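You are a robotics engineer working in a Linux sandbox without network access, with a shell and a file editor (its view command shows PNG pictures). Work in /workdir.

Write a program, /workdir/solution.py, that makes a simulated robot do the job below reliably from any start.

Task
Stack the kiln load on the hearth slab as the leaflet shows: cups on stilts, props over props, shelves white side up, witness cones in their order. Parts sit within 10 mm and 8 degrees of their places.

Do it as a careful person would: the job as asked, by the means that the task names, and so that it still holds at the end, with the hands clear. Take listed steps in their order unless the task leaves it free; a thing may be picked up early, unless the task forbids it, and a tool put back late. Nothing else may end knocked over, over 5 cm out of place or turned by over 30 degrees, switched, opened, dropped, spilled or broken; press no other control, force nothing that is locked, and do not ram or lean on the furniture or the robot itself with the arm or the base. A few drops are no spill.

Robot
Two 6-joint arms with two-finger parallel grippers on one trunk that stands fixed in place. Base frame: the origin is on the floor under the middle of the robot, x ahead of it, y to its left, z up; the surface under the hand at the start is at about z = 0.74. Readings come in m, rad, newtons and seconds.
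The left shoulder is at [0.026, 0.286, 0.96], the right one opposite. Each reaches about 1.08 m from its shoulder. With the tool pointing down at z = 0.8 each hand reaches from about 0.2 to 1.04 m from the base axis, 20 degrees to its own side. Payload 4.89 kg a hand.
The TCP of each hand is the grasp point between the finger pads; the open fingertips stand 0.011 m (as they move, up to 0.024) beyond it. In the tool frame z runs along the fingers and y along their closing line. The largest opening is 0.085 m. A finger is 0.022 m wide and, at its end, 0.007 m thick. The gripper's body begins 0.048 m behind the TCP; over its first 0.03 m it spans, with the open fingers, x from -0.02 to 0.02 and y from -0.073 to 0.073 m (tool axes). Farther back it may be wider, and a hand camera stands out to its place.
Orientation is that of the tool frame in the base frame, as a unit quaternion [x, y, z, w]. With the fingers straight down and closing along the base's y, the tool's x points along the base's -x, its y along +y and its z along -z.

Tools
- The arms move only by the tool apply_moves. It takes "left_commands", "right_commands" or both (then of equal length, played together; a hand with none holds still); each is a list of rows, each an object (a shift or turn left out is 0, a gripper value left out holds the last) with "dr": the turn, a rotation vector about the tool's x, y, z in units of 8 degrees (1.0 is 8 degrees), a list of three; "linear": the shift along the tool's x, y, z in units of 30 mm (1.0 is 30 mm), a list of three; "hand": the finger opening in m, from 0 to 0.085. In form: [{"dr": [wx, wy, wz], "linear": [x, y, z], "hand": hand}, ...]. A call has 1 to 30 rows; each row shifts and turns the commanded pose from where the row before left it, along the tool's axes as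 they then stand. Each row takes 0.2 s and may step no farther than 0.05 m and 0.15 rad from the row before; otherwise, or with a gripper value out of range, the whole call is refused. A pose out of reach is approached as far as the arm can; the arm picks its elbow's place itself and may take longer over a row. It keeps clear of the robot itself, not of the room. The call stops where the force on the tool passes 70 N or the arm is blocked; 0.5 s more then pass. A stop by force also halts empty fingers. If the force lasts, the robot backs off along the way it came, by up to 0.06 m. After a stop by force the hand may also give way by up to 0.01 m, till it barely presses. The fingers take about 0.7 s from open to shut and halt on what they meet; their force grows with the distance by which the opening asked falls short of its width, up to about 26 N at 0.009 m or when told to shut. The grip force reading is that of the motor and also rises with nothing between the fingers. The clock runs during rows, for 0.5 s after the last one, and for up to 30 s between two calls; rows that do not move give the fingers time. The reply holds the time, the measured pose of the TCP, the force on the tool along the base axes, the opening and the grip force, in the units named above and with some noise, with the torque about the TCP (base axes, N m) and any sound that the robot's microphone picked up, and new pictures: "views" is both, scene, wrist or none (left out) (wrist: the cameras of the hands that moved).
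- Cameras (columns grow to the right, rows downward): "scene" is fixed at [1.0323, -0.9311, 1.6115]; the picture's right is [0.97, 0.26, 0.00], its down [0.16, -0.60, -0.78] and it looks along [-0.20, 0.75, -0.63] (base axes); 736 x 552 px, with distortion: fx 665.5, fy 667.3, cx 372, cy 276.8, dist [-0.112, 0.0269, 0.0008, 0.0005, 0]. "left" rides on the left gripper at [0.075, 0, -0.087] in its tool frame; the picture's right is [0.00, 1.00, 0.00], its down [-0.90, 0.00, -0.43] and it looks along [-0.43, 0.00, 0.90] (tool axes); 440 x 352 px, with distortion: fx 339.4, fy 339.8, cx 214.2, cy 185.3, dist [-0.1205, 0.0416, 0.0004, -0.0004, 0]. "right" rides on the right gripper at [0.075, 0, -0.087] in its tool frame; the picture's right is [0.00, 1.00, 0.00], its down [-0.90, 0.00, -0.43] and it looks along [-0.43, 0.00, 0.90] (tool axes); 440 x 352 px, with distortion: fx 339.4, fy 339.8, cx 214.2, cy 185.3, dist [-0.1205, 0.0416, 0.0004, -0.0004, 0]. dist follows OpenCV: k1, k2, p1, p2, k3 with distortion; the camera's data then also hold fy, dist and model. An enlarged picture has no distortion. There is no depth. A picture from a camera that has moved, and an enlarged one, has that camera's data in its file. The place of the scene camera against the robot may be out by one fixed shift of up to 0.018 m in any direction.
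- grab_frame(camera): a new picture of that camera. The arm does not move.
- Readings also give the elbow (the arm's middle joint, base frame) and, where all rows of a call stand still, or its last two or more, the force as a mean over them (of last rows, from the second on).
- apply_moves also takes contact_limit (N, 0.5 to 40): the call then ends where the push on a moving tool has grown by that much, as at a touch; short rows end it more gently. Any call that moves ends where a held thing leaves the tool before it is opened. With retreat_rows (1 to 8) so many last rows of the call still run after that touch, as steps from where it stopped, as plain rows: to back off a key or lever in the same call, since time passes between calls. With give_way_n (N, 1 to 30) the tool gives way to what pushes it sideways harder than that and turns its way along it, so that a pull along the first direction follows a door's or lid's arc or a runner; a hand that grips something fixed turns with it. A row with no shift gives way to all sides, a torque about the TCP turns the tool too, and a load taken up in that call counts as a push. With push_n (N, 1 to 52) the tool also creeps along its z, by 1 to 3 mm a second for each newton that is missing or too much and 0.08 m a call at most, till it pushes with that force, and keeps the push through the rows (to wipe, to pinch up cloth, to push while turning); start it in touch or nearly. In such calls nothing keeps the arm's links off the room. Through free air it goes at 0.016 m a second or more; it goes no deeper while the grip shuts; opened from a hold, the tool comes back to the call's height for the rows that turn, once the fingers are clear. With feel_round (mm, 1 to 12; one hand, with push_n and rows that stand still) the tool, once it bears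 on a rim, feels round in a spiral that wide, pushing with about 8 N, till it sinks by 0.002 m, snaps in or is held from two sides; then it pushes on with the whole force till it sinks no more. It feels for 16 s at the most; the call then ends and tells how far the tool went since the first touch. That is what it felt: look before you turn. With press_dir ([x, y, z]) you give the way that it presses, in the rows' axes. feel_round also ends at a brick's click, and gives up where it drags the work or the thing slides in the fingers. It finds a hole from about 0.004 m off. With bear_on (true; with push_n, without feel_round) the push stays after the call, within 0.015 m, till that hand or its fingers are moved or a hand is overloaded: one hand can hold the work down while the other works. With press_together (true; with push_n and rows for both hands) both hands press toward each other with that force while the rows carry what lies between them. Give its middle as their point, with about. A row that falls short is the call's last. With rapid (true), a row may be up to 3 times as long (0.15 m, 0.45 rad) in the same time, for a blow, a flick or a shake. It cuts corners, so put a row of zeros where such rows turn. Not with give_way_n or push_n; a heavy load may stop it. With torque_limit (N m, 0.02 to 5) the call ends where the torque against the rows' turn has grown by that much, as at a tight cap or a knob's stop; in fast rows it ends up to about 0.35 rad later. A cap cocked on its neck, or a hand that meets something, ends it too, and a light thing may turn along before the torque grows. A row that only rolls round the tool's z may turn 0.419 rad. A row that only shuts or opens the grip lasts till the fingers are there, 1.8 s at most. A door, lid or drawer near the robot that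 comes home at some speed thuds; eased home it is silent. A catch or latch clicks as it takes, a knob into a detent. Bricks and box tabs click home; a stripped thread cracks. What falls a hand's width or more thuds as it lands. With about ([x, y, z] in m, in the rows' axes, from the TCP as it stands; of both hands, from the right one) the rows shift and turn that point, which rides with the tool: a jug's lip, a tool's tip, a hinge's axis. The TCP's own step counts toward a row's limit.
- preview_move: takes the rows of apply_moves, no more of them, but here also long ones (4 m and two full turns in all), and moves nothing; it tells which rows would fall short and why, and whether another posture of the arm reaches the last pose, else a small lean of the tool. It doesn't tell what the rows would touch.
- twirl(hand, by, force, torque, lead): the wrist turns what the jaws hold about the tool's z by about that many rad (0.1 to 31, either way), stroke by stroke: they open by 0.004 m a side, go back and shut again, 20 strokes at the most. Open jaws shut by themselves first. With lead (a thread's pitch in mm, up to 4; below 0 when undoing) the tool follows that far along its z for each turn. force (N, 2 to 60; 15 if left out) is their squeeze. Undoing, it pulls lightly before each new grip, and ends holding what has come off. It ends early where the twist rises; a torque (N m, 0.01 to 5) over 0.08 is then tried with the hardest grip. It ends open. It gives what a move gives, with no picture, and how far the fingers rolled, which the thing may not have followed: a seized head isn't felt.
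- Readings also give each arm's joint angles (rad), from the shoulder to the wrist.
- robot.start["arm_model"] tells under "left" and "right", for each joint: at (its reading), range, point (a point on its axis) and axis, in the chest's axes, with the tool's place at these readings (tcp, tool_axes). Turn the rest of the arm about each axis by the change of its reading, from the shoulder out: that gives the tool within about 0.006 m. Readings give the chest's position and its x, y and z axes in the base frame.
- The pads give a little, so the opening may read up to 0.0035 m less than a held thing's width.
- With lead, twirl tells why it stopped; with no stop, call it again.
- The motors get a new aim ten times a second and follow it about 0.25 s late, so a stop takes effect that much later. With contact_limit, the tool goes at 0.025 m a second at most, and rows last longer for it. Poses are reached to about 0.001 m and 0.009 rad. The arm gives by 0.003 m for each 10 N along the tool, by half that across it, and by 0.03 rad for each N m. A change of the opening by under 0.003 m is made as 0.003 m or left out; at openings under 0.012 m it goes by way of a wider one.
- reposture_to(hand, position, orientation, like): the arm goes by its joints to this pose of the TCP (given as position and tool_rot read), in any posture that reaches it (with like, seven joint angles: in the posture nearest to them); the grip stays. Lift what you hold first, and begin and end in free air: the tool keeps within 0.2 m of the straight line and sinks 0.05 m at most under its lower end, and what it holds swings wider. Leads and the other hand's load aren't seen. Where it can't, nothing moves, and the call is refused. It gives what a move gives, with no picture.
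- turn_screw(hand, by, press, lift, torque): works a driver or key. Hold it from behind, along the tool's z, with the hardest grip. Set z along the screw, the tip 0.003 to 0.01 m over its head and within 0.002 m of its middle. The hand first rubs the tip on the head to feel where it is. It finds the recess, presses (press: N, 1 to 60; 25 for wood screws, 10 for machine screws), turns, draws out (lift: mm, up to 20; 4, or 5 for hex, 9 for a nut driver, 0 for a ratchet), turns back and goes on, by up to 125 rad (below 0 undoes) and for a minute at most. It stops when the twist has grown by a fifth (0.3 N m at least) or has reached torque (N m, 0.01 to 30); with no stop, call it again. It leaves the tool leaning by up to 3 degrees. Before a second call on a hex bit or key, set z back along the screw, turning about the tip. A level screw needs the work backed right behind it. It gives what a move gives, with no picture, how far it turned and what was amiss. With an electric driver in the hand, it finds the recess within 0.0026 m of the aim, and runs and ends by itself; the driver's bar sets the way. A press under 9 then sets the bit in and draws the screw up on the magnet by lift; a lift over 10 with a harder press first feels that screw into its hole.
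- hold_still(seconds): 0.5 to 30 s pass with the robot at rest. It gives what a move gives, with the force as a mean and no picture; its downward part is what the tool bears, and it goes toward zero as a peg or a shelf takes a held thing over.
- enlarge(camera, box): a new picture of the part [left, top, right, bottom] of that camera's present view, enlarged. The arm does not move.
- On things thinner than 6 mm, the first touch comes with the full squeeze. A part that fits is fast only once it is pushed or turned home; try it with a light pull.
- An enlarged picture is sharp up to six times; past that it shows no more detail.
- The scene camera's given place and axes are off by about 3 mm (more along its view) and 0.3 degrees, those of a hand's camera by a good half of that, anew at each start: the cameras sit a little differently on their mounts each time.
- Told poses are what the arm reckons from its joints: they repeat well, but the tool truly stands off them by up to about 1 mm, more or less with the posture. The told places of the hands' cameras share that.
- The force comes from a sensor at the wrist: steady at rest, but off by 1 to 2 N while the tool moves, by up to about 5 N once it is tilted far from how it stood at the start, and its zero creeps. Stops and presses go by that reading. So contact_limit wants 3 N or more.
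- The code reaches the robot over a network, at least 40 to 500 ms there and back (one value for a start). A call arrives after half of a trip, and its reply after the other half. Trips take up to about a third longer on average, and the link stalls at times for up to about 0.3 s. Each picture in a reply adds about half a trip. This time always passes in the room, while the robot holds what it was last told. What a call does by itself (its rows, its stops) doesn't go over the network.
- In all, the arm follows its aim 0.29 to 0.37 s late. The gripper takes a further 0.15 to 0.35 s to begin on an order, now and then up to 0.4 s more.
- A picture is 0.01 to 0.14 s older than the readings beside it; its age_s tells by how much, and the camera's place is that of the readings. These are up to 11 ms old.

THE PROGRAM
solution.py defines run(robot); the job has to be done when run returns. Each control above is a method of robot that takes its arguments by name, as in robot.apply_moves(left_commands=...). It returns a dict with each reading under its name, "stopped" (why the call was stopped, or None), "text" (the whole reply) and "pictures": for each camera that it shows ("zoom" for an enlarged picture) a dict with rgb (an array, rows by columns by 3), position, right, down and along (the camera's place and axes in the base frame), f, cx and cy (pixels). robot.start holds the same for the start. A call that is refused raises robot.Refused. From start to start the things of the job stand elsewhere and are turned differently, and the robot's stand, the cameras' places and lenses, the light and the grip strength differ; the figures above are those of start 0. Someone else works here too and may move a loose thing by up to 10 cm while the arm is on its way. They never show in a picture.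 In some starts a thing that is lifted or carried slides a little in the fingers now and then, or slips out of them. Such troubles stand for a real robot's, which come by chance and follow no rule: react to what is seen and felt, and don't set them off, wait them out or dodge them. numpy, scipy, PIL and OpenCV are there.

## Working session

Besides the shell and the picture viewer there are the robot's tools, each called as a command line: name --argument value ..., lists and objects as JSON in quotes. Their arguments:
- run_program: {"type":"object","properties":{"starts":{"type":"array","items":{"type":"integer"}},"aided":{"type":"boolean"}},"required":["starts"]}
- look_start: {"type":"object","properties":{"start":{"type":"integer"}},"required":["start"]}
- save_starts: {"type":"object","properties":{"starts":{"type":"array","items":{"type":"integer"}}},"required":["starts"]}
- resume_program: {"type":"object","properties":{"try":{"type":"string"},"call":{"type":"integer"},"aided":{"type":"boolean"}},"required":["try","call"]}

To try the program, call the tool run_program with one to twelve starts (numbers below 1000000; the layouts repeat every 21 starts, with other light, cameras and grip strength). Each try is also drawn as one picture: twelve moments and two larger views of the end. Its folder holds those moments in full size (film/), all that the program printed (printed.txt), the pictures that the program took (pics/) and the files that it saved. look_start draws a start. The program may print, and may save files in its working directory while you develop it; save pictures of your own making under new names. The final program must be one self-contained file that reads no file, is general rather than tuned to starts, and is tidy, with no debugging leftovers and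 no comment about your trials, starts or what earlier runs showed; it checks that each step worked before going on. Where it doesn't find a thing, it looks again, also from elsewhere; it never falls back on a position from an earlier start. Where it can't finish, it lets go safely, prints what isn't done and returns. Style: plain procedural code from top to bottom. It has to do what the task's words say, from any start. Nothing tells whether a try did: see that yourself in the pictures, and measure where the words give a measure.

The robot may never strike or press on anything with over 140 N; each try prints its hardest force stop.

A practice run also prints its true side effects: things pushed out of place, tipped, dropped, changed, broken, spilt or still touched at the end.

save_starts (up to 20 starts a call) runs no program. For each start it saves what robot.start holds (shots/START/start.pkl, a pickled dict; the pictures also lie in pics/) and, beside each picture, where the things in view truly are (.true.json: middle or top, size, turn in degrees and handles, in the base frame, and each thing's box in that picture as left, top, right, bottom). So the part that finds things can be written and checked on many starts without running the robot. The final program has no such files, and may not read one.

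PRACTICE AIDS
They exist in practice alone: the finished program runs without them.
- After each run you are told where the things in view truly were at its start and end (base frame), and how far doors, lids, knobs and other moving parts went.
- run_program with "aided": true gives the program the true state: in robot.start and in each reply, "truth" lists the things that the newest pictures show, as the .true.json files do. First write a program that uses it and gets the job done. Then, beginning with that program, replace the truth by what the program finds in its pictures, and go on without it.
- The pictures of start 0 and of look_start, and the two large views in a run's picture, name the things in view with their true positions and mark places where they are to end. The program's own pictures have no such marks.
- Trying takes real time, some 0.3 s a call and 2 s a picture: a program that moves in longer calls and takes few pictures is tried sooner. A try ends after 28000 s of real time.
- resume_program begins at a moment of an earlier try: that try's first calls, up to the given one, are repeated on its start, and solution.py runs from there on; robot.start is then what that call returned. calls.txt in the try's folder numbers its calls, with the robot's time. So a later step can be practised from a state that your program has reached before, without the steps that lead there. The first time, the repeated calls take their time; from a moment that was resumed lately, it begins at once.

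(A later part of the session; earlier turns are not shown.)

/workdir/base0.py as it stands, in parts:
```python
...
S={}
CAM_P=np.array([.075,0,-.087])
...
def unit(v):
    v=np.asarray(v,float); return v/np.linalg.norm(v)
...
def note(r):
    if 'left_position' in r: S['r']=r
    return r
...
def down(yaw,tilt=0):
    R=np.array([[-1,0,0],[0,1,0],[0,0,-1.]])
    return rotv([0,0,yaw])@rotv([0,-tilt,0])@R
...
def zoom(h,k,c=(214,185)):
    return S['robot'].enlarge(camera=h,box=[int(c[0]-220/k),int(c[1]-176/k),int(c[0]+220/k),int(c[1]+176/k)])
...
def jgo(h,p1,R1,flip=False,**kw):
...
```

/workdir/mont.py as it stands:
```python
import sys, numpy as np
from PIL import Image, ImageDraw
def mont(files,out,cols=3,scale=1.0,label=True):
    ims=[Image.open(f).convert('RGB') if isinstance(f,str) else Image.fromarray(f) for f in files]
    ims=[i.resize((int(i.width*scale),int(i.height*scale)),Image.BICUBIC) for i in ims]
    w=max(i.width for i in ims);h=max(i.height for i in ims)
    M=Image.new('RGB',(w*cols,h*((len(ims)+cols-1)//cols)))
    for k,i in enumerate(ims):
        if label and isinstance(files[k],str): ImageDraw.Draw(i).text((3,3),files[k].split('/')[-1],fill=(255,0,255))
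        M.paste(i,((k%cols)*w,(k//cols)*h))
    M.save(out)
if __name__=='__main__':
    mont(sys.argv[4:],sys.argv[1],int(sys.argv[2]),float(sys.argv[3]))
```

```bash
cd /workdir; cat runs/006_start0/printed.txt; ls runs/006_start0/pics/*.png
```

```text
stopped stopped in row 4 (left hand): the arm was blocked (forearm on something outside); the commanded pose is now the measured one
left at [0.4614 0.2356 1.0597] err [-0.0386 -0.1644 -0.0403] [-0.3438 -0.2292 -0.3438] q [0.119, -0.148, 0.0, 1.92, 1.768, 1.564, 0.11] F [0.5, 0.4, -0.5] t 2.1
right at [ 0.6002 -0.0991  1.    ] err [0.0002 0.0009 0.    ] [-0.2292 -0.1146  0.    ] q [0.321, 0.337, 0.0, 1.541, 1.876, 1.574, 0.321] F [0.3, 0.1, -0.3] t 3.4
zero [0.6, -0.0992, 0.9999] [0.0, 1.0, 0.0, 0.0] 4.3
zero [0.6, -0.0992, 0.9999] [0.0, 1.0, 0.0, 0.0] 5.3
zero [0.6, -0.0992, 0.9999] [0.0, 1.0, 0.0, 0.0] 6.3
zero [0.6, -0.0992, 0.9999] [0.0, 1.0, 0.0, 0.0] 7.2
step 0.0003 [0.6, -0.0992, 0.9999] [0.0, 1.0, 0.0, 0.0] 8.1
step 0.0003 [0.6, -0.0992, 0.9999] [0.0, 1.0, 0.0, 0.0] 9.1
step 0.0003 [0.6, -0.0992, 0.9999] [0.0, 1.0, 0.0, 0.0] 10.0
step -0.0003 [0.6, -0.0992, 0.9999] [0.0, 1.0, 0.0, 0.0] 10.9
step -0.0003 [0.6, -0.0992, 0.9999] [0.0, 1.0, 0.0, 0.0] 11.8
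step -0.0003 [0.6, -0.0992, 0.9999] [0.0, 1.0, 0.0, 0.0] 12.7
step 0.001 [0.5996, -0.0982, 0.9999] [0.0, 1.0, 0.0, 0.0] 13.6
step -0.001 [0.5997, -0.0992, 1.0002] [0.0, 1.0, 0.0, 0.0] 14.6
step 0.003 [0.6, -0.0963, 0.9997] [0.0, 1.0, 0.0, 0.0] 15.5
step -0.003 [0.5998, -0.0992, 1.0002] [0.0, 1.0, 0.0, 0.0] 16.4
stepx 0.0003 [0.5999, -0.0992, 1.0] [0.0, 1.0, 0.0, 0.0] 17.7
stepx 0.0003 [0.5999, -0.0992, 1.0001] [0.0, 1.0, 0.0, 0.0] 19.1
stepx 0.0003 [0.599, -0.0994, 1.0] [0.0, 1.0, 0.0, 0.0] 20.4
stepx -0.0003 [0.599, -0.0995, 1.0] [0.0, 1.0, 0.0, 0.0] 21.7
stepx -0.0003 [0.5997, -0.0992, 0.9998] [0.0, 1.0, 0.0, 0.0] 23.0
stepx -0.0003 [0.5996, -0.0992, 0.9998] [0.0, 1.0, 0.0, 0.0] 24.3
stepx 0.001 [0.5988, -0.0996, 1.0001] [0.0, 1.0, 0.0, 0.0] 25.6
stepx -0.001 [0.5997, -0.0991, 0.9998] [0.0, 1.0, 0.0, 0.0] 26.9
stepx 0.003 [0.5969, -0.099, 0.9999] [0.0, 1.0, 0.0, 0.0] 28.3
stepx -0.003 [0.5995, -0.0994, 0.9999] [0.0, 1.0, 0.0, 0.0] 29.6
stopped stopped in row 4 (left hand): the arm was blocked (forearm on something outside); the commanded pose is now the measured one
left at [0.469  0.1993 1.0649] err [-0.131   0.0586 -0.0863] [ 30.0341 -40.843   71.6518] q [0.127, -0.117, 0.0, 1.883, 1.763, 1.433, -0.122] F [-0.4, 0.1, 0.0] t 31.8
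right at [ 0.5995 -0.1004  1.0009] err [-0.0005 -0.0004  0.0009] [0. 0. 0.] q [0.319, 0.333, 0.0, 1.545, 1.878, 1.571, 0.319] F [0.2, 0.2, -0.2] t 32.7
right at [ 0.6005 -0.0999  0.9998] err [ 0.0005  0.0001 -0.0002] [0.081  0.081  0.1621] q [0.319, 0.337, 0.0, 1.543, 1.878, 1.569, -1.253] F [0.0, 0.1, 0.0] t 35.9
0.085 0.0853 0.1 36.8 [0.6005, -0.0999, 0.9998] [0.707, -0.707, -0.001, 0.0]
0.05 0.0505 0.1 38.5 [0.6005, -0.0999, 0.9998] [0.707, -0.707, -0.001, 0.0]
0.026 0.026 0.0 40.0 [0.6005, -0.0999, 0.9998] [0.707, -0.707, -0.001, 0.0]
0.01 0.0099 0.0 41.5 [0.6005, -0.0999, 0.9998] [0.707, -0.707, -0.001, 0.0]
runs/006_start0/pics/000_left.png
runs/006_start0/pics/000_right.png
runs/006_start0/pics/000_scene.png
runs/006_start0/pics/032_left.png
runs/006_start0/pics/035_left.png
runs/006_start0/pics/037_right.png
runs/006_start0/pics/038_left.png
runs/006_start0/pics/039_right.png
runs/006_start0/pics/041_left.png
runs/006_start0/pics/042_right.png
runs/006_start0/pics/043_left.png
runs/006_start0/pics/044_right.png
runs/006_start0/pics/045_left.png
```

```bash
cd /workdir; python3 -c "
from mont import mont
import pickle
L=[pickle.load(open(f'shots/{s}/start.pkl','rb'))['pictures'] for s in (9,4,0,6)]
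mont([p['scene']['rgb'] for p in L]+['runs/006_start0/film/01_4s.png' if 0 else __import__('glob').glob('runs/006_start0/film/01*')[0],'runs/006_start0/pics/032_left.png'],'tmp/m.png',2,1)"
```

```text
(no output)
```

View /workdir/tmp/m.png

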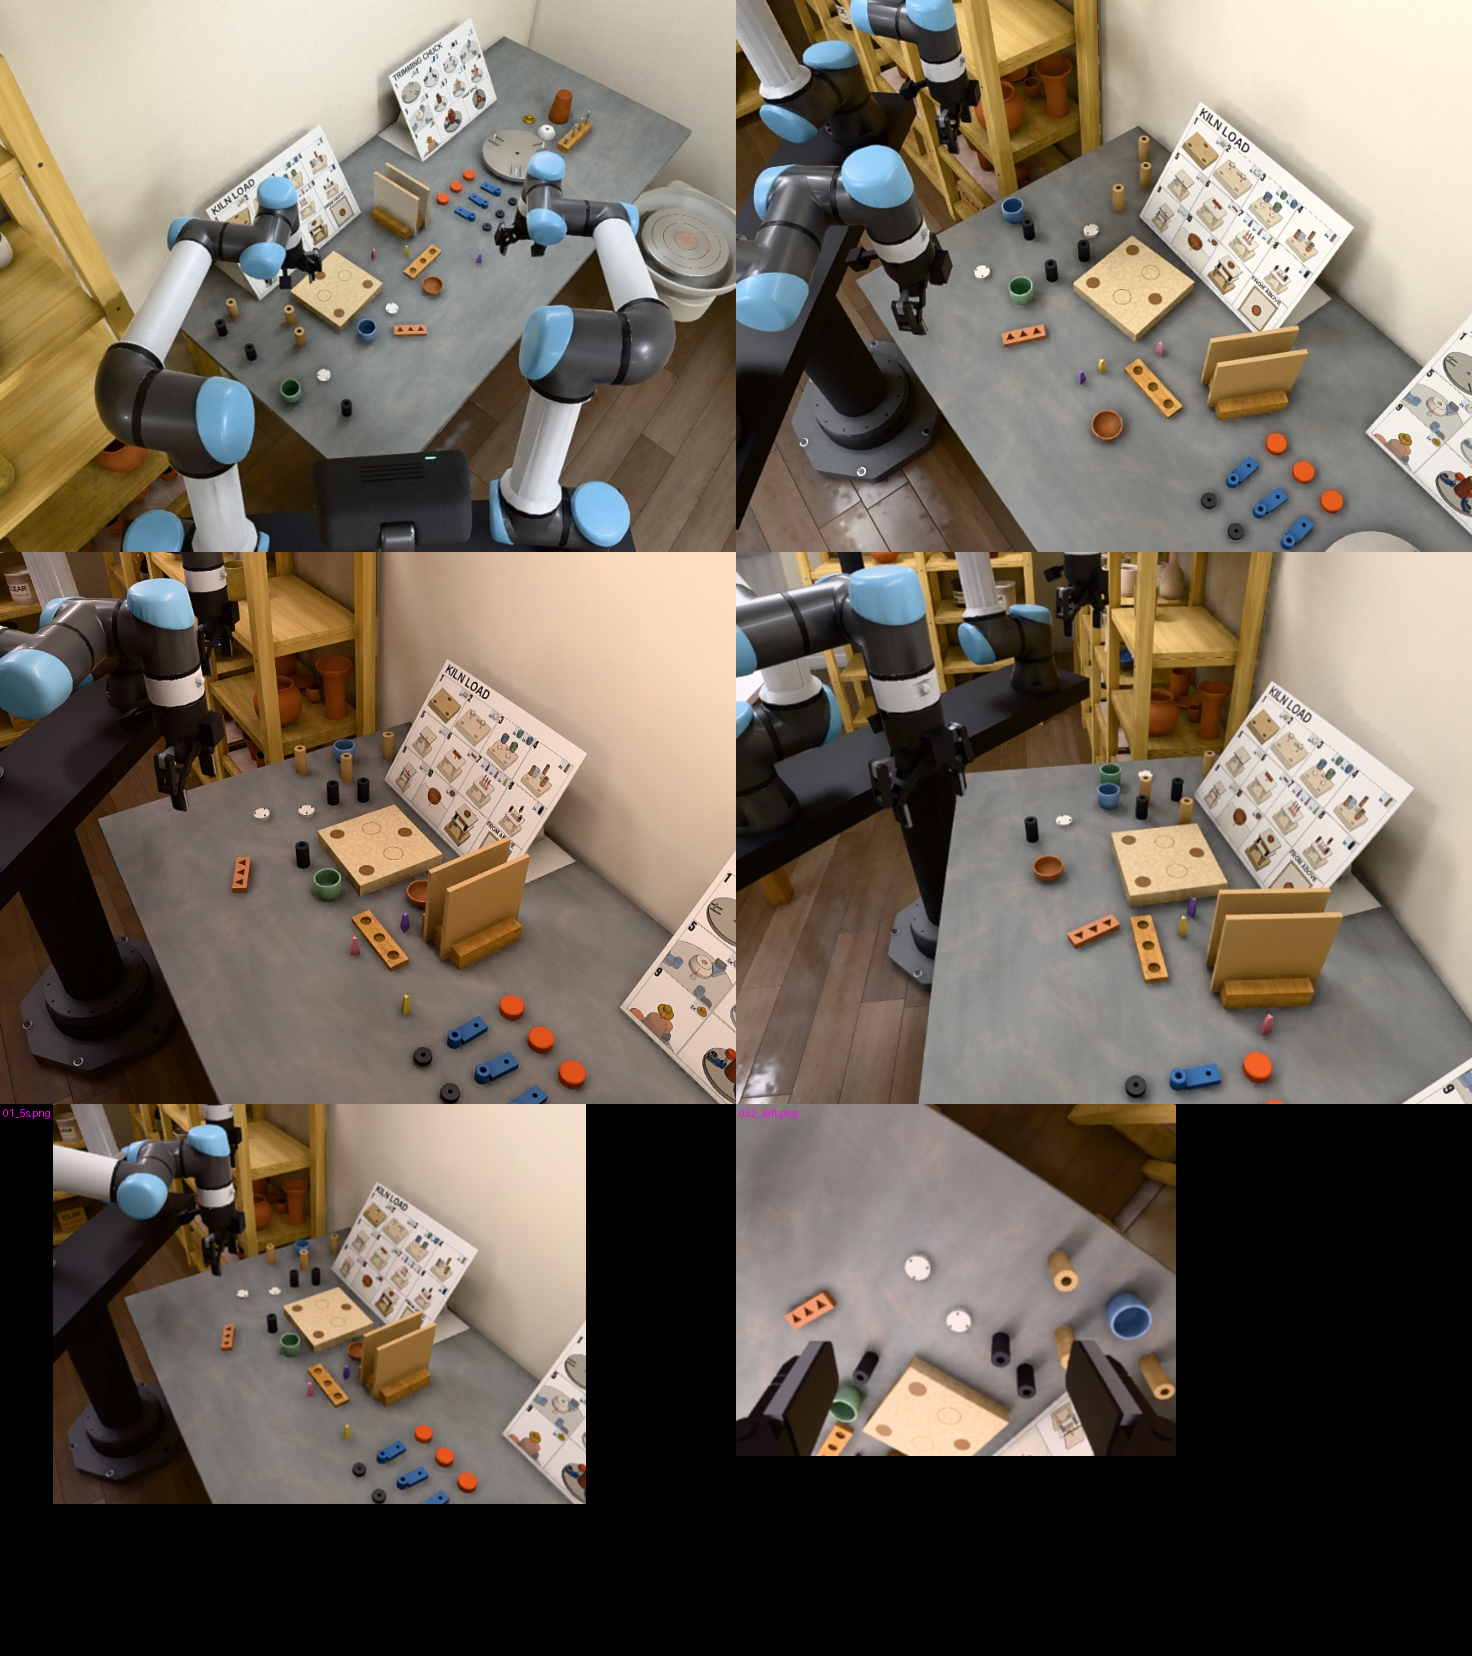

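```bash
cd /workdir; cat > dev.py <<'EOF'
import numpy as np, cv2, json, pickle, glob, os
from PIL import Image
from mont import mont
np.set_printoptions(precision=4,suppress=True,linewidth=200)
def load(f):
    f=f.replace('.png','')
    p=json.load(open(f+'.json')); p={k:(np.array(v) if isinstance(v,list) else v) for k,v in p.items()}
    p['rgb']=np.array(Image.open(f+'.png').convert('RGB')); return p
def proj(p,X):
    d=np.asarray(X,float)-p['position']
    z=d@p['along']; x=d@p['right']/z; y=d@p['down']/z
    k=p.get('dist',np.zeros(5)); r=x*x+y*y; g=1+k[0]*r+k[1]*r*r
    xd=x*g+2*k[2]*x*y+k[3]*(r+2*x*x); yd=y*g+k[2]*(r+2*y*y)+2*k[3]*x*y
    uv=np.stack([p['f']*xd+p['cx'],p.get('fy',p['f'])*yd+p['cy']],-1)
    uv[(z<0)|(r>1.2)]=-1e4
    return uv
def ray(p,u,v):
    K=np.array([[p['f'],0,p['cx']],[0,p.get('fy',p['f']),p['cy']],[0,0,1]])
    x,y=cv2.undistortPoints(np.array([[[u,v]]],float),K,p.get('dist',np.zeros(5)))[0,0]
    return x*p['right']+y*p['down']+p['along']
def bp(p,u,v,z):
    r=ray(p,u,v); return p['position']+r*(z-p['position'][2])/r[2]
def tri(obs):
    A=np.zeros((3,3));b=np.zeros(3)
    for p,u,v in obs:
        r=ray(p,u,v); r/=np.linalg.norm(r); M=np.eye(3)-np.outer(r,r); A+=M; b+=M@p['position']
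    return np.linalg.solve(A,b)
def top(p,z=.74,x=(1.3,.1),y=(.65,-.55),res=.003,grid=True):
    X,Y=np.meshgrid(np.arange(x[0],x[1],-res),np.arange(y[0],y[1],-res),indexing='ij')
    uv=proj(p,np.stack([X,Y,X*0+z],-1)).astype(np.float32)
    im=cv2.remap(p['rgb'],uv[...,0],uv[...,1],cv2.INTER_LINEAR)
    if grid:
        for g in np.arange(-1,1.5,.2):
            i=int(round((x[0]-g)/res)); j=int(round((y[0]-g)/res))
            if 0<=i<im.shape[0]: im[i,::3]=(0,255,255)
            if 0<=j<im.shape[1]: im[::3,j]=(0,255,255)
    return im
def truth(s):
    T={}
    for c in ['scene','left','right']:
        for t in json.load(open(f'/workdir/shots/{s%21}/pics/000_{c}.true.json'))['things']:
            T[(t['name'],tuple(t['centre']))]=t
    return list(T.values())
def start(s): return pickle.load(open(f'/workdir/shots/{s}/start.pkl','rb'))
EOF
python3 -c "
from dev import *
mont([top(start(s)['pictures']['scene'],res=.004) for s in range(21)],'tmp/m.png',6,1)"
```

```text
(no output)
```

View /workdir/tmp/m.png

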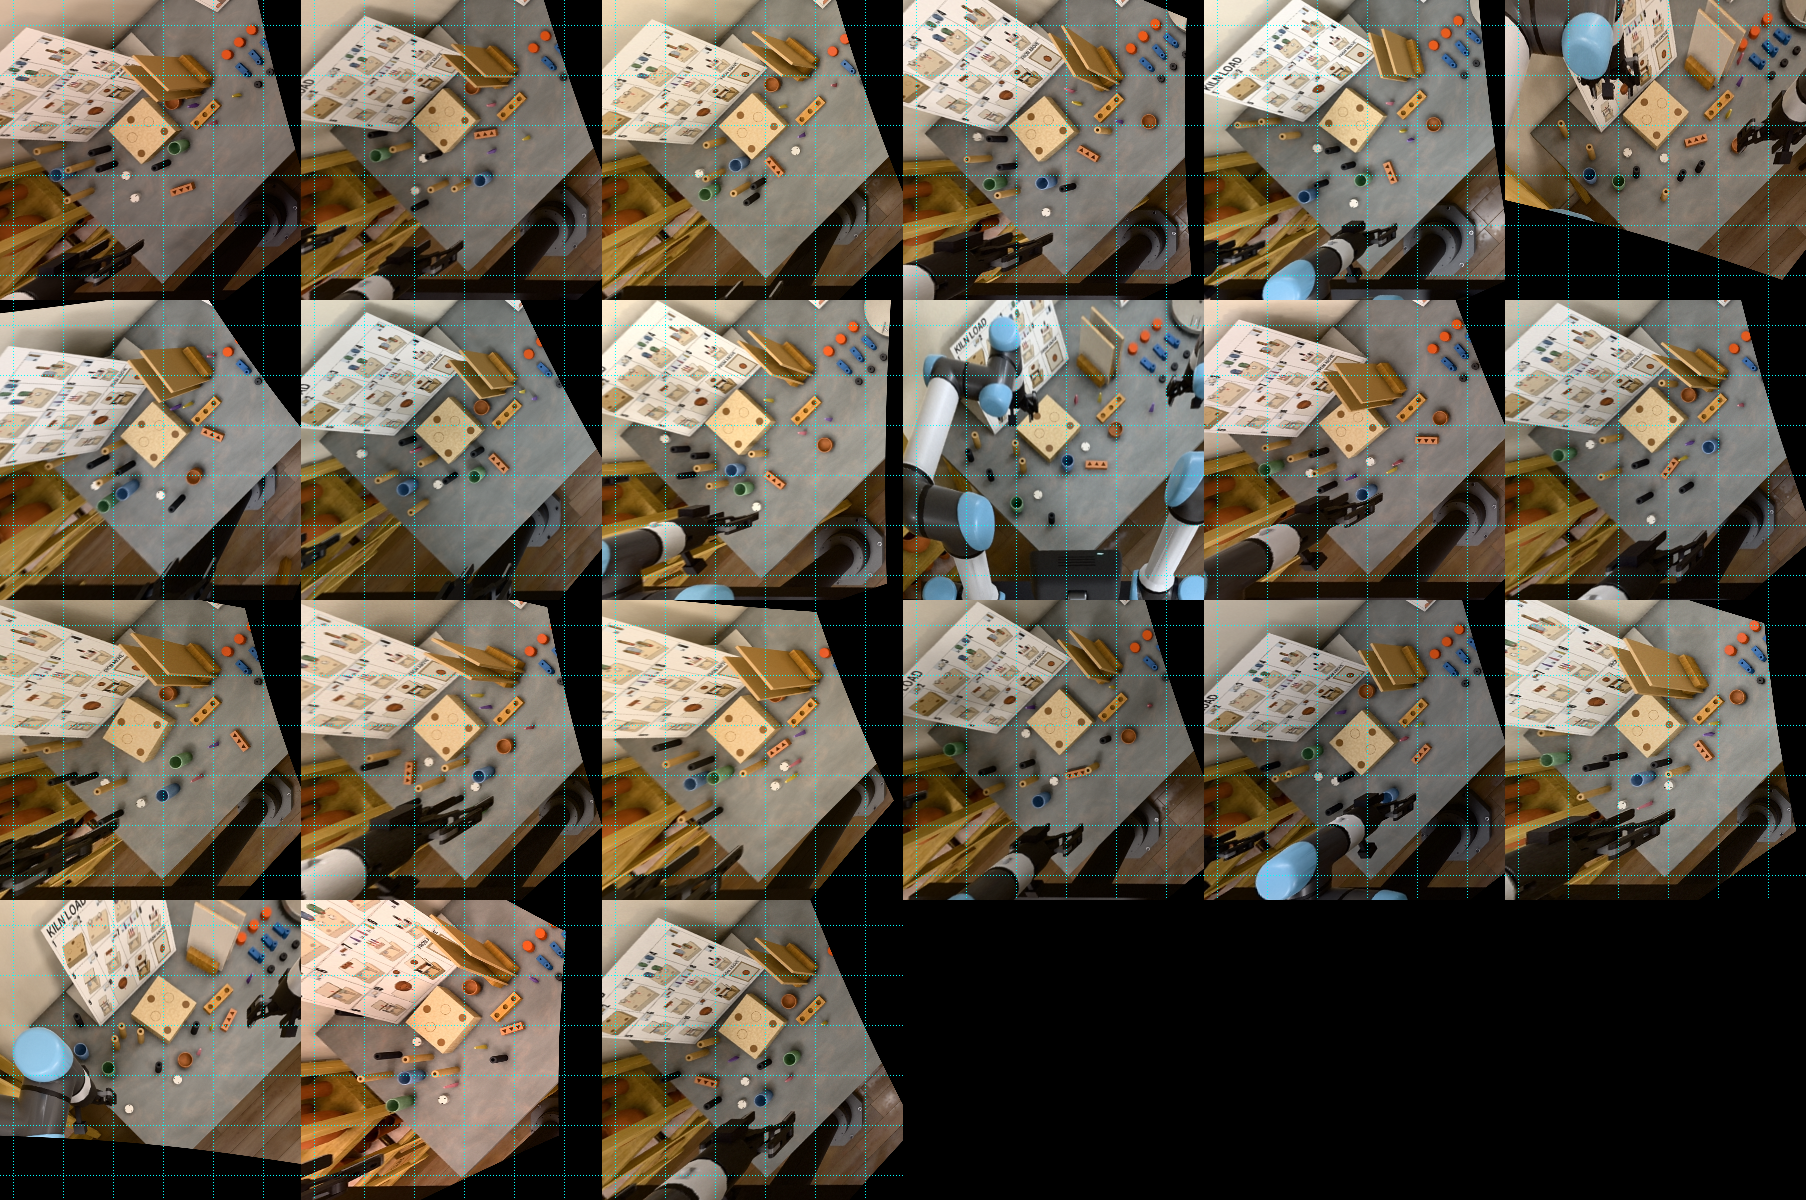

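save_starts --starts '[21,42,2100,210000,27,999999]'

```text
shots/21: start.pkl, pics/000_scene.true.json, pics/000_right.true.json, pics/000_left.true.json
shots/42: start.pkl, pics/000_scene.true.json, pics/000_right.true.json, pics/000_left.true.json
shots/2100: start.pkl, pics/000_scene.true.json, pics/000_right.true.json, pics/000_left.true.json
shots/210000: start.pkl, pics/000_scene.true.json, pics/000_right.true.json, pics/000_left.true.json
shots/27: start.pkl, pics/000_scene.true.json, pics/000_right.true.json, pics/000_left.true.json
shots/999999: start.pkl, pics/000_scene.true.json, pics/000_right.true.json, pics/000_left.true.json
```

```bash
cd /workdir; python3 - <<'EOF'
from dev import *
for s in (0,21,42,2100,210000,999999,6,27):
    T=json.load(open(f'shots/{s}/pics/000_scene.true.json'))['things']; d=start(s)
    print(s,T[0]['centre'],T[0]['yaw'],T[1]['centre'],d['left_position'],d['right_position'],d['pictures']['scene']['position'],d['pictures']['scene']['f'],d['pictures']['left']['f'],d['pictures']['left']['dist'],d['pictures']['left']['cx'])
EOF
cat base0.py > solution.py; cat >> solution.py <<'EOF'
def look_at(h,c,t,**kw):
    d=unit(np.array(t)-c); yaw=np.arctan2(d[1],d[0]); tilt=np.arccos(-d[2])-np.radians(25.4)
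    R=down(yaw,tilt); return jgo(h,np.array(c)-R@CAM_P,R,**kw)
def run(robot):
    S['robot']=robot; note(robot.start)
    h='right'
    jgo('left',[.7,.15,1.05],down(0))
    look_at(h,[.45,-.15,1.25],[.37,.45,1.05],views='wrist')
    look_at(h,[.3,-.1,1.1],[.37,.45,.85],views='wrist')
    jgo('left',[.55,.12,1.0],down(np.pi/2),views='wrist')
    look_at(h,[.65,-.3,1.2],[.55,.12,1.07],views='wrist')
    zoom(h,2)
    for w in (.085,.05,.026,0.01):
        r=note(robot.apply_moves(left_commands=[{'hand':w}],views='wrist')); print(w,r['left_opening'],r['left_grip_force'],r['t'],r['left_position'],r['left_tool_rot'])
        zoom(h,2.3,(214,165))
    jgo('left',[.55,.12,1.0],down(0))
    zoom(h,1.5,(214,185))
EOF
```

```text
0 [0.806, 0.039, 0.755] -46.0 [0.677, 0.266, 0.772] [0.4361, 0.1854, 1.0417] [0.5852, -0.2135, 1.0397] [ 1.0323 -0.9311  1.6115] 665.5 339.4 [-0.1205  0.0416  0.0004 -0.0004  0.    ] 214.2
21 [0.806, 0.039, 0.755] -46.0 [0.677, 0.266, 0.772] [0.4313, 0.1976, 1.0907] [0.5239, -0.1993, 1.0892] [ 0.8281 -0.5473  1.5633] 489.1 339.4 [-0.1205  0.0416  0.0004 -0.0004  0.    ] 214.2
42 [0.806, 0.039, 0.755] -46.0 [0.677, 0.266, 0.772] [0.4017, 0.2517, 1.0358] [0.5998, -0.2431, 1.0358] [ 1.0301 -0.7737  1.7927] 651.4 339.4 [-0.1205  0.0416  0.0004 -0.0004  0.    ] 214.2
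2100 [0.806, 0.039, 0.755] -46.0 [0.677, 0.266, 0.772] [0.4227, 0.2149, 1.0323] [0.617, -0.2739, 1.0237] [ 0.9939 -0.646   1.4029] 507.9 339.4 [-0.1205  0.0416  0.0004 -0.0004  0.    ] 214.2
210000 [0.806, 0.039, 0.755] -46.0 [0.676, 0.266, 0.772] [0.4015, 0.2526, 1.0669] [0.6823, -0.3017, 1.0354] [ 0.8554 -0.7056  1.3713] 544.1 339.4 [-0.1205  0.0416  0.0004 -0.0004  0.    ] 214.2
999999 [0.806, 0.039, 0.755] -46.0 [0.677, 0.266, 0.772] [0.4149, 0.2293, 0.9974] [0.5288, -0.1857, 1.012] [ 0.8207 -0.9909  1.5864] 665.5 339.4 [-0.1205  0.0416  0.0004 -0.0004  0.    ] 214.2
6 [0.78, 0.004, 0.755] -43.0 [0.626, 0.163, 0.772] [0.4294, 0.2021, 1.0843] [0.5984, -0.3427, 1.011] [ 1.146  -0.6688  1.4216] 530.2 339.4 [-0.1205  0.0416  0.0004 -0.0004  0.    ] 214.2
27 [0.78, 0.004, 0.755] -43.0 [0.626, 0.163, 0.772] [0.6712, 0.2132, 1.0338] [0.6531, -0.2727, 1.0469] [ 0.8903 -0.7926  1.4877] 573.4 339.4 [-0.1205  0.0416  0.0004 -0.0004  0.    ] 214.2
```

run_program --starts '[0]'

```text
start 0: the program ran to its end; ended at 22 s after 16 calls; force stops 0; side effects: none; picture: runs/008_start0/film.png
truly, at the start (base frame, m): hearth slab middle [0.806, 0.039, 0.755], turned -46.0 degrees; tall kiln prop middle [0.677, 0.266, 0.772], turned 133.0 degrees; short kiln prop middle [0.731, 0.203, 0.765], turned 157.0 degrees; tall kiln prop middle [0.745, 0.379, 0.772], turned 122.0 degrees; short kiln prop middle [0.671, 0.178, 0.765], turned 41.0 degrees; tall kiln prop middle [0.566, 0.27, 0.772], turned 167.0 degrees; short kiln prop middle [0.673, -0.029, 0.765], turned 67.0 degrees; kiln stilt middle [0.627, 0.126, 0.746], turned -160.0 degrees; chalky espresso cup middle [0.648, 0.346, 0.761], turned 104.0 degrees; kiln stilt middle [0.539, 0.092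, 0.746], turned 114.0 degrees; chalky espresso cup middle [0.744, -0.095, 0.761], turned -66.0 degrees; kiln shelf middle [0.994, -0.11, 0.826], turned 135.0 degrees; kiln shelf middle [1.028, -0.144, 0.826], turned 135.0 degrees; cone holder middle [0.572, -0.092, 0.746], turned 107.0 degrees; witness cone middle [0.936, -0.315, 0.76], turned 172.0 degrees; witness cone middle [0.832, -0.219, 0.76], turned -96.0 degrees
truly, at the end (base frame, m): hearth slab middle [0.806, 0.039, 0.755], turned -46.0 degrees; tall kiln prop middle [0.677, 0.266, 0.772], turned 133.0 degrees; short kiln prop middle [0.731, 0.203, 0.765], turned 157.0 degrees; tall kiln prop middle [0.745, 0.379, 0.772], turned 122.0 degrees; short kiln prop middle [0.671, 0.178, 0.765], turned 41.0 degrees; tall kiln prop middle [0.566, 0.27, 0.772], turned 167.0 degrees; short kiln prop middle [0.673, -0.029, 0.765], turned 67.0 degrees; kiln stilt middle [0.627, 0.126, 0.746], turned -160.0 degrees; chalky espresso cup middle [0.648, 0.346, 0.761], turned 104.0 degrees; kiln stilt middle [0.539, 0.092, 0.746], turned 114.0 degrees; chalky espresso cup middle [0.744, -0.095, 0.761], turned -66.0 degrees; kiln shelf middle [0.994, -0.11, 0.826], turned 135.0 degrees; kiln shelf middle [1.028, -0.144, 0.826], turned 135.0 degrees; cone holder middle [0.572, -0.092, 0.746], turned 107.0 degrees; witness cone middle [0.936, -0.315, 0.76], turned 172.0 degrees; witness cone middle [0.832, -0.219, 0.76], turned -96.0 degrees
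left at [0.7003 0.1499 1.0504] err [ 0.0003 -0.0001  0.0004] [-0.1146 -0.3438  0.    ] q [0.204, 0.473, 0.0, 1.215, 1.682, 1.569, 0.204] F [0.5, 0.3, -0.4] t 2.1
right at [ 0.4349 -0.0364  1.2444] err [ 0.0001 -0.0001  0.0003] [-0.0563 -0.0094 -0.1651] q [0.183, -0.145, 0.0, 1.649, 1.559, 0.764, -1.494] F [1.9, -0.3, -0.9] t 5.6
right at [0.3148 0.0119 1.0821] err [ 0.0005 -0.0007 -0.0001] [-0.1596 -0.023   0.3153] q [0.489, -0.278, 0.0, 2.231, 2.409, 1.014, -0.829] F [1.6, -0.2, -0.4] t 7.4
left at [0.5499 0.1196 0.9994] err [-0.0001 -0.0004 -0.0006] [-0.3242  0.3242  0.    ] q [0.318, 0.213, 0.0, 1.707, 1.923, 1.576, 1.888] F [-0.1, 0.2, -0.5] t 10.6
right at [ 0.6229 -0.1892  1.1957] err [-0.0005 -0.0009 -0.0015] [ 0.0084  0.3183 -0.3235] q [-0.131, 0.257, 0.0, 1.255, 1.133, 0.801, -2.086] F [1.8, -0.6, -1.4] t 13.3
0.085 0.0853 0.1 14.4 [0.5501, 0.1195, 0.9993] [-0.706, 0.708, 0.001, 0.003]
0.05 0.0505 0.1 16.0 [0.5501, 0.1195, 0.9993] [-0.706, 0.708, 0.001, 0.003]
0.026 0.0264 0.0 17.5 [0.5501, 0.1195, 0.9993] [-0.706, 0.708, 0.001, 0.003]
0.01 0.0105 0.1 19.0 [0.5501, 0.1195, 0.9993] [-0.706, 0.708, 0.001, 0.003]
left at [0.5499 0.1203 0.9998] err [-0.0001  0.0003 -0.0002] [-0.3438  0.      0.1146] q [0.311, 0.213, 0.0, 1.707, 1.922, 1.566, 0.312] F [-0.5, -0.3, 0.0] t 22.3
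```

```bash
cd /workdir; D=$(ls -d runs/* | tail -1); cat $D/printed.txt; python3 mont.py tmp/m.png 4 1 $(ls $D/pics/*.png | tail -n +4)
```

```text
left at [0.7003 0.1499 1.0504] err [ 0.0003 -0.0001  0.0004] [-0.1146 -0.3438  0.    ] q [0.204, 0.473, 0.0, 1.215, 1.682, 1.569, 0.204] F [0.5, 0.3, -0.4] t 2.1
right at [ 0.4349 -0.0364  1.2444] err [ 0.0001 -0.0001  0.0003] [-0.0563 -0.0094 -0.1651] q [0.183, -0.145, 0.0, 1.649, 1.559, 0.764, -1.494] F [1.9, -0.3, -0.9] t 5.6
right at [0.3148 0.0119 1.0821] err [ 0.0005 -0.0007 -0.0001] [-0.1596 -0.023   0.3153] q [0.489, -0.278, 0.0, 2.231, 2.409, 1.014, -0.829] F [1.6, -0.2, -0.4] t 7.4
left at [0.5499 0.1196 0.9994] err [-0.0001 -0.0004 -0.0006] [-0.3242  0.3242  0.    ] q [0.318, 0.213, 0.0, 1.707, 1.923, 1.576, 1.888] F [-0.1, 0.2, -0.5] t 10.6
right at [ 0.6229 -0.1892  1.1957] err [-0.0005 -0.0009 -0.0015] [ 0.0084  0.3183 -0.3235] q [-0.131, 0.257, 0.0, 1.255, 1.133, 0.801, -2.086] F [1.8, -0.6, -1.4] t 13.3
0.085 0.0853 0.1 14.4 [0.5501, 0.1195, 0.9993] [-0.706, 0.708, 0.001, 0.003]
0.05 0.0505 0.1 16.0 [0.5501, 0.1195, 0.9993] [-0.706, 0.708, 0.001, 0.003]
0.026 0.0264 0.0 17.5 [0.5501, 0.1195, 0.9993] [-0.706, 0.708, 0.001, 0.003]
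0.01 0.0105 0.1 19.0 [0.5501, 0.1195, 0.9993] [-0.706, 0.708, 0.001, 0.003]
left at [0.5499 0.1203 0.9998] err [-0.0001  0.0003 -0.0002] [-0.3438  0.      0.1146] q [0.311, 0.213, 0.0, 1.707, 1.922, 1.566, 0.312] F [-0.5, -0.3, 0.0] t 22.3
```

View /workdir/tmp/m.png

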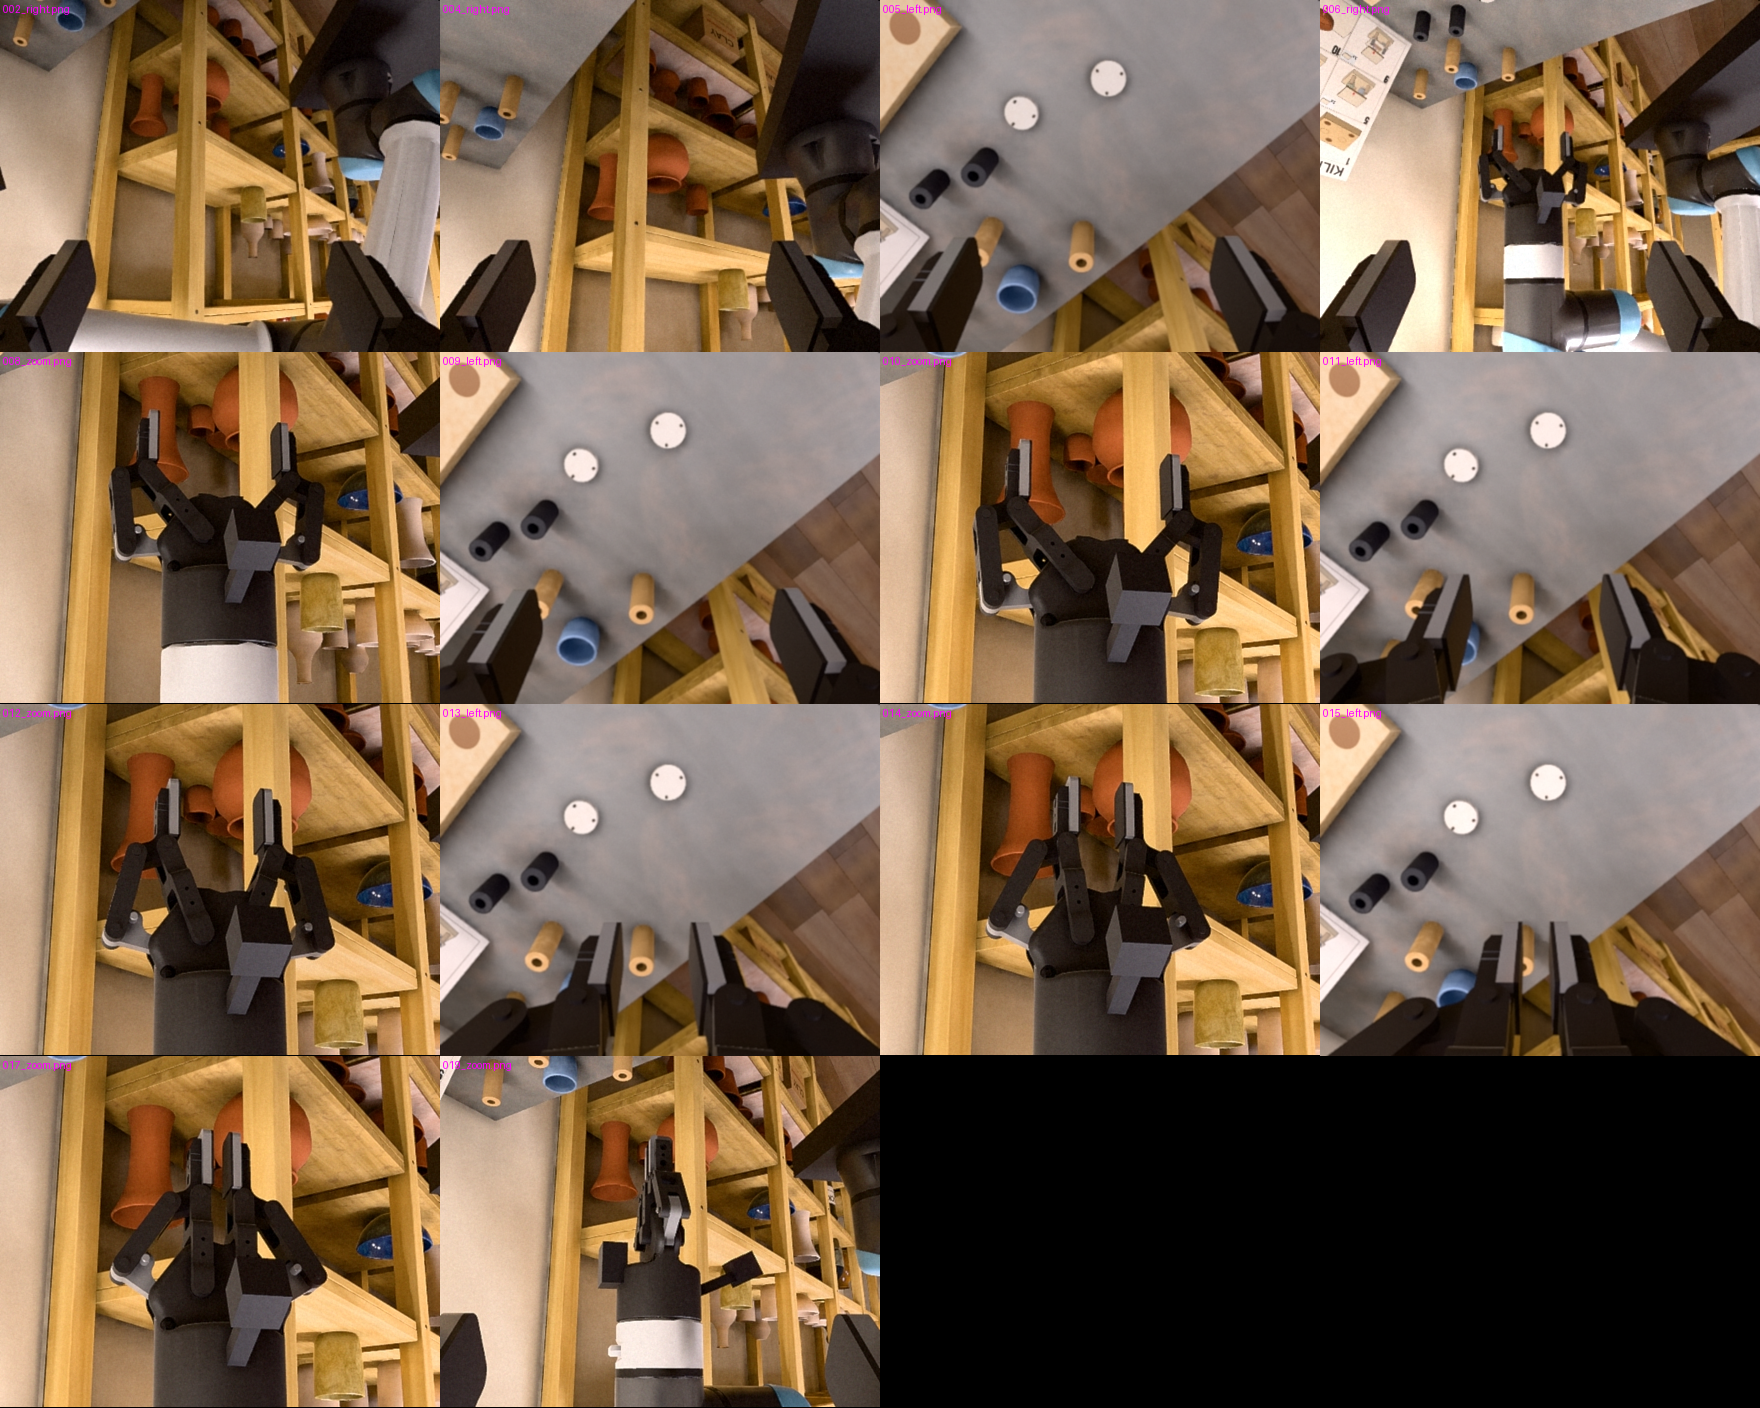

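```bash
cd /workdir; python3 - <<'EOF'
from dev import *
D='runs/008_start0/pics/'
ims=[]
for p in [load(D+'002_right'),load(D+'004_right'),load(D+'006_right'),start(0)['pictures']['scene'],start(4)['pictures']['scene'],start(9)['pictures']['scene'],start(6)['pictures']['scene'],start(0)['pictures']['left']]:
    im=top(p,z=.85,x=(.8,0),y=(1.0,.2),res=.002)
    ims.append(im)
mont(ims,'tmp/m.png',4,1)
# gripper, rectified in the tool's planes
def plane(p,o,e1,e2,r1,r2,res=.0004):
    A,B=np.meshgrid(np.arange(*r1,res),np.arange(*r2,res))
    uv=proj(p,o+A[...,None]*e1+B[...,None]*e2).astype(np.float32)
    im=cv2.remap(p['rgb'],uv[...,0],uv[...,1],cv2.INTER_LINEAR)
    im=(255*(im/255.)**.5).astype(np.uint8)
    for g in np.arange(-.3,.3,.02):
        i=int(round((g-r2[0])/res)); j=int(round((g-r1[0])/res)); c=(255,0,0) if abs(g)<1e-6 else (0,255,255)
        if 0<=i<im.shape[0]: im[i,::3]=c
        if 0<=j<im.shape[1]: im[::3,j]=c
    return im
o=np.array([.55,.1195,.9993]); X=np.array([1.,0,0]); Z=np.array([0,0,1.])
mont([plane(load(D+n+'_zoom'),o,X,Z,(-.11,.11),(-.04,.22)) for n in ('008','012','014','017','019')],'tmp/m2.png',3,1)
EOF
```

```text
(no output)
```

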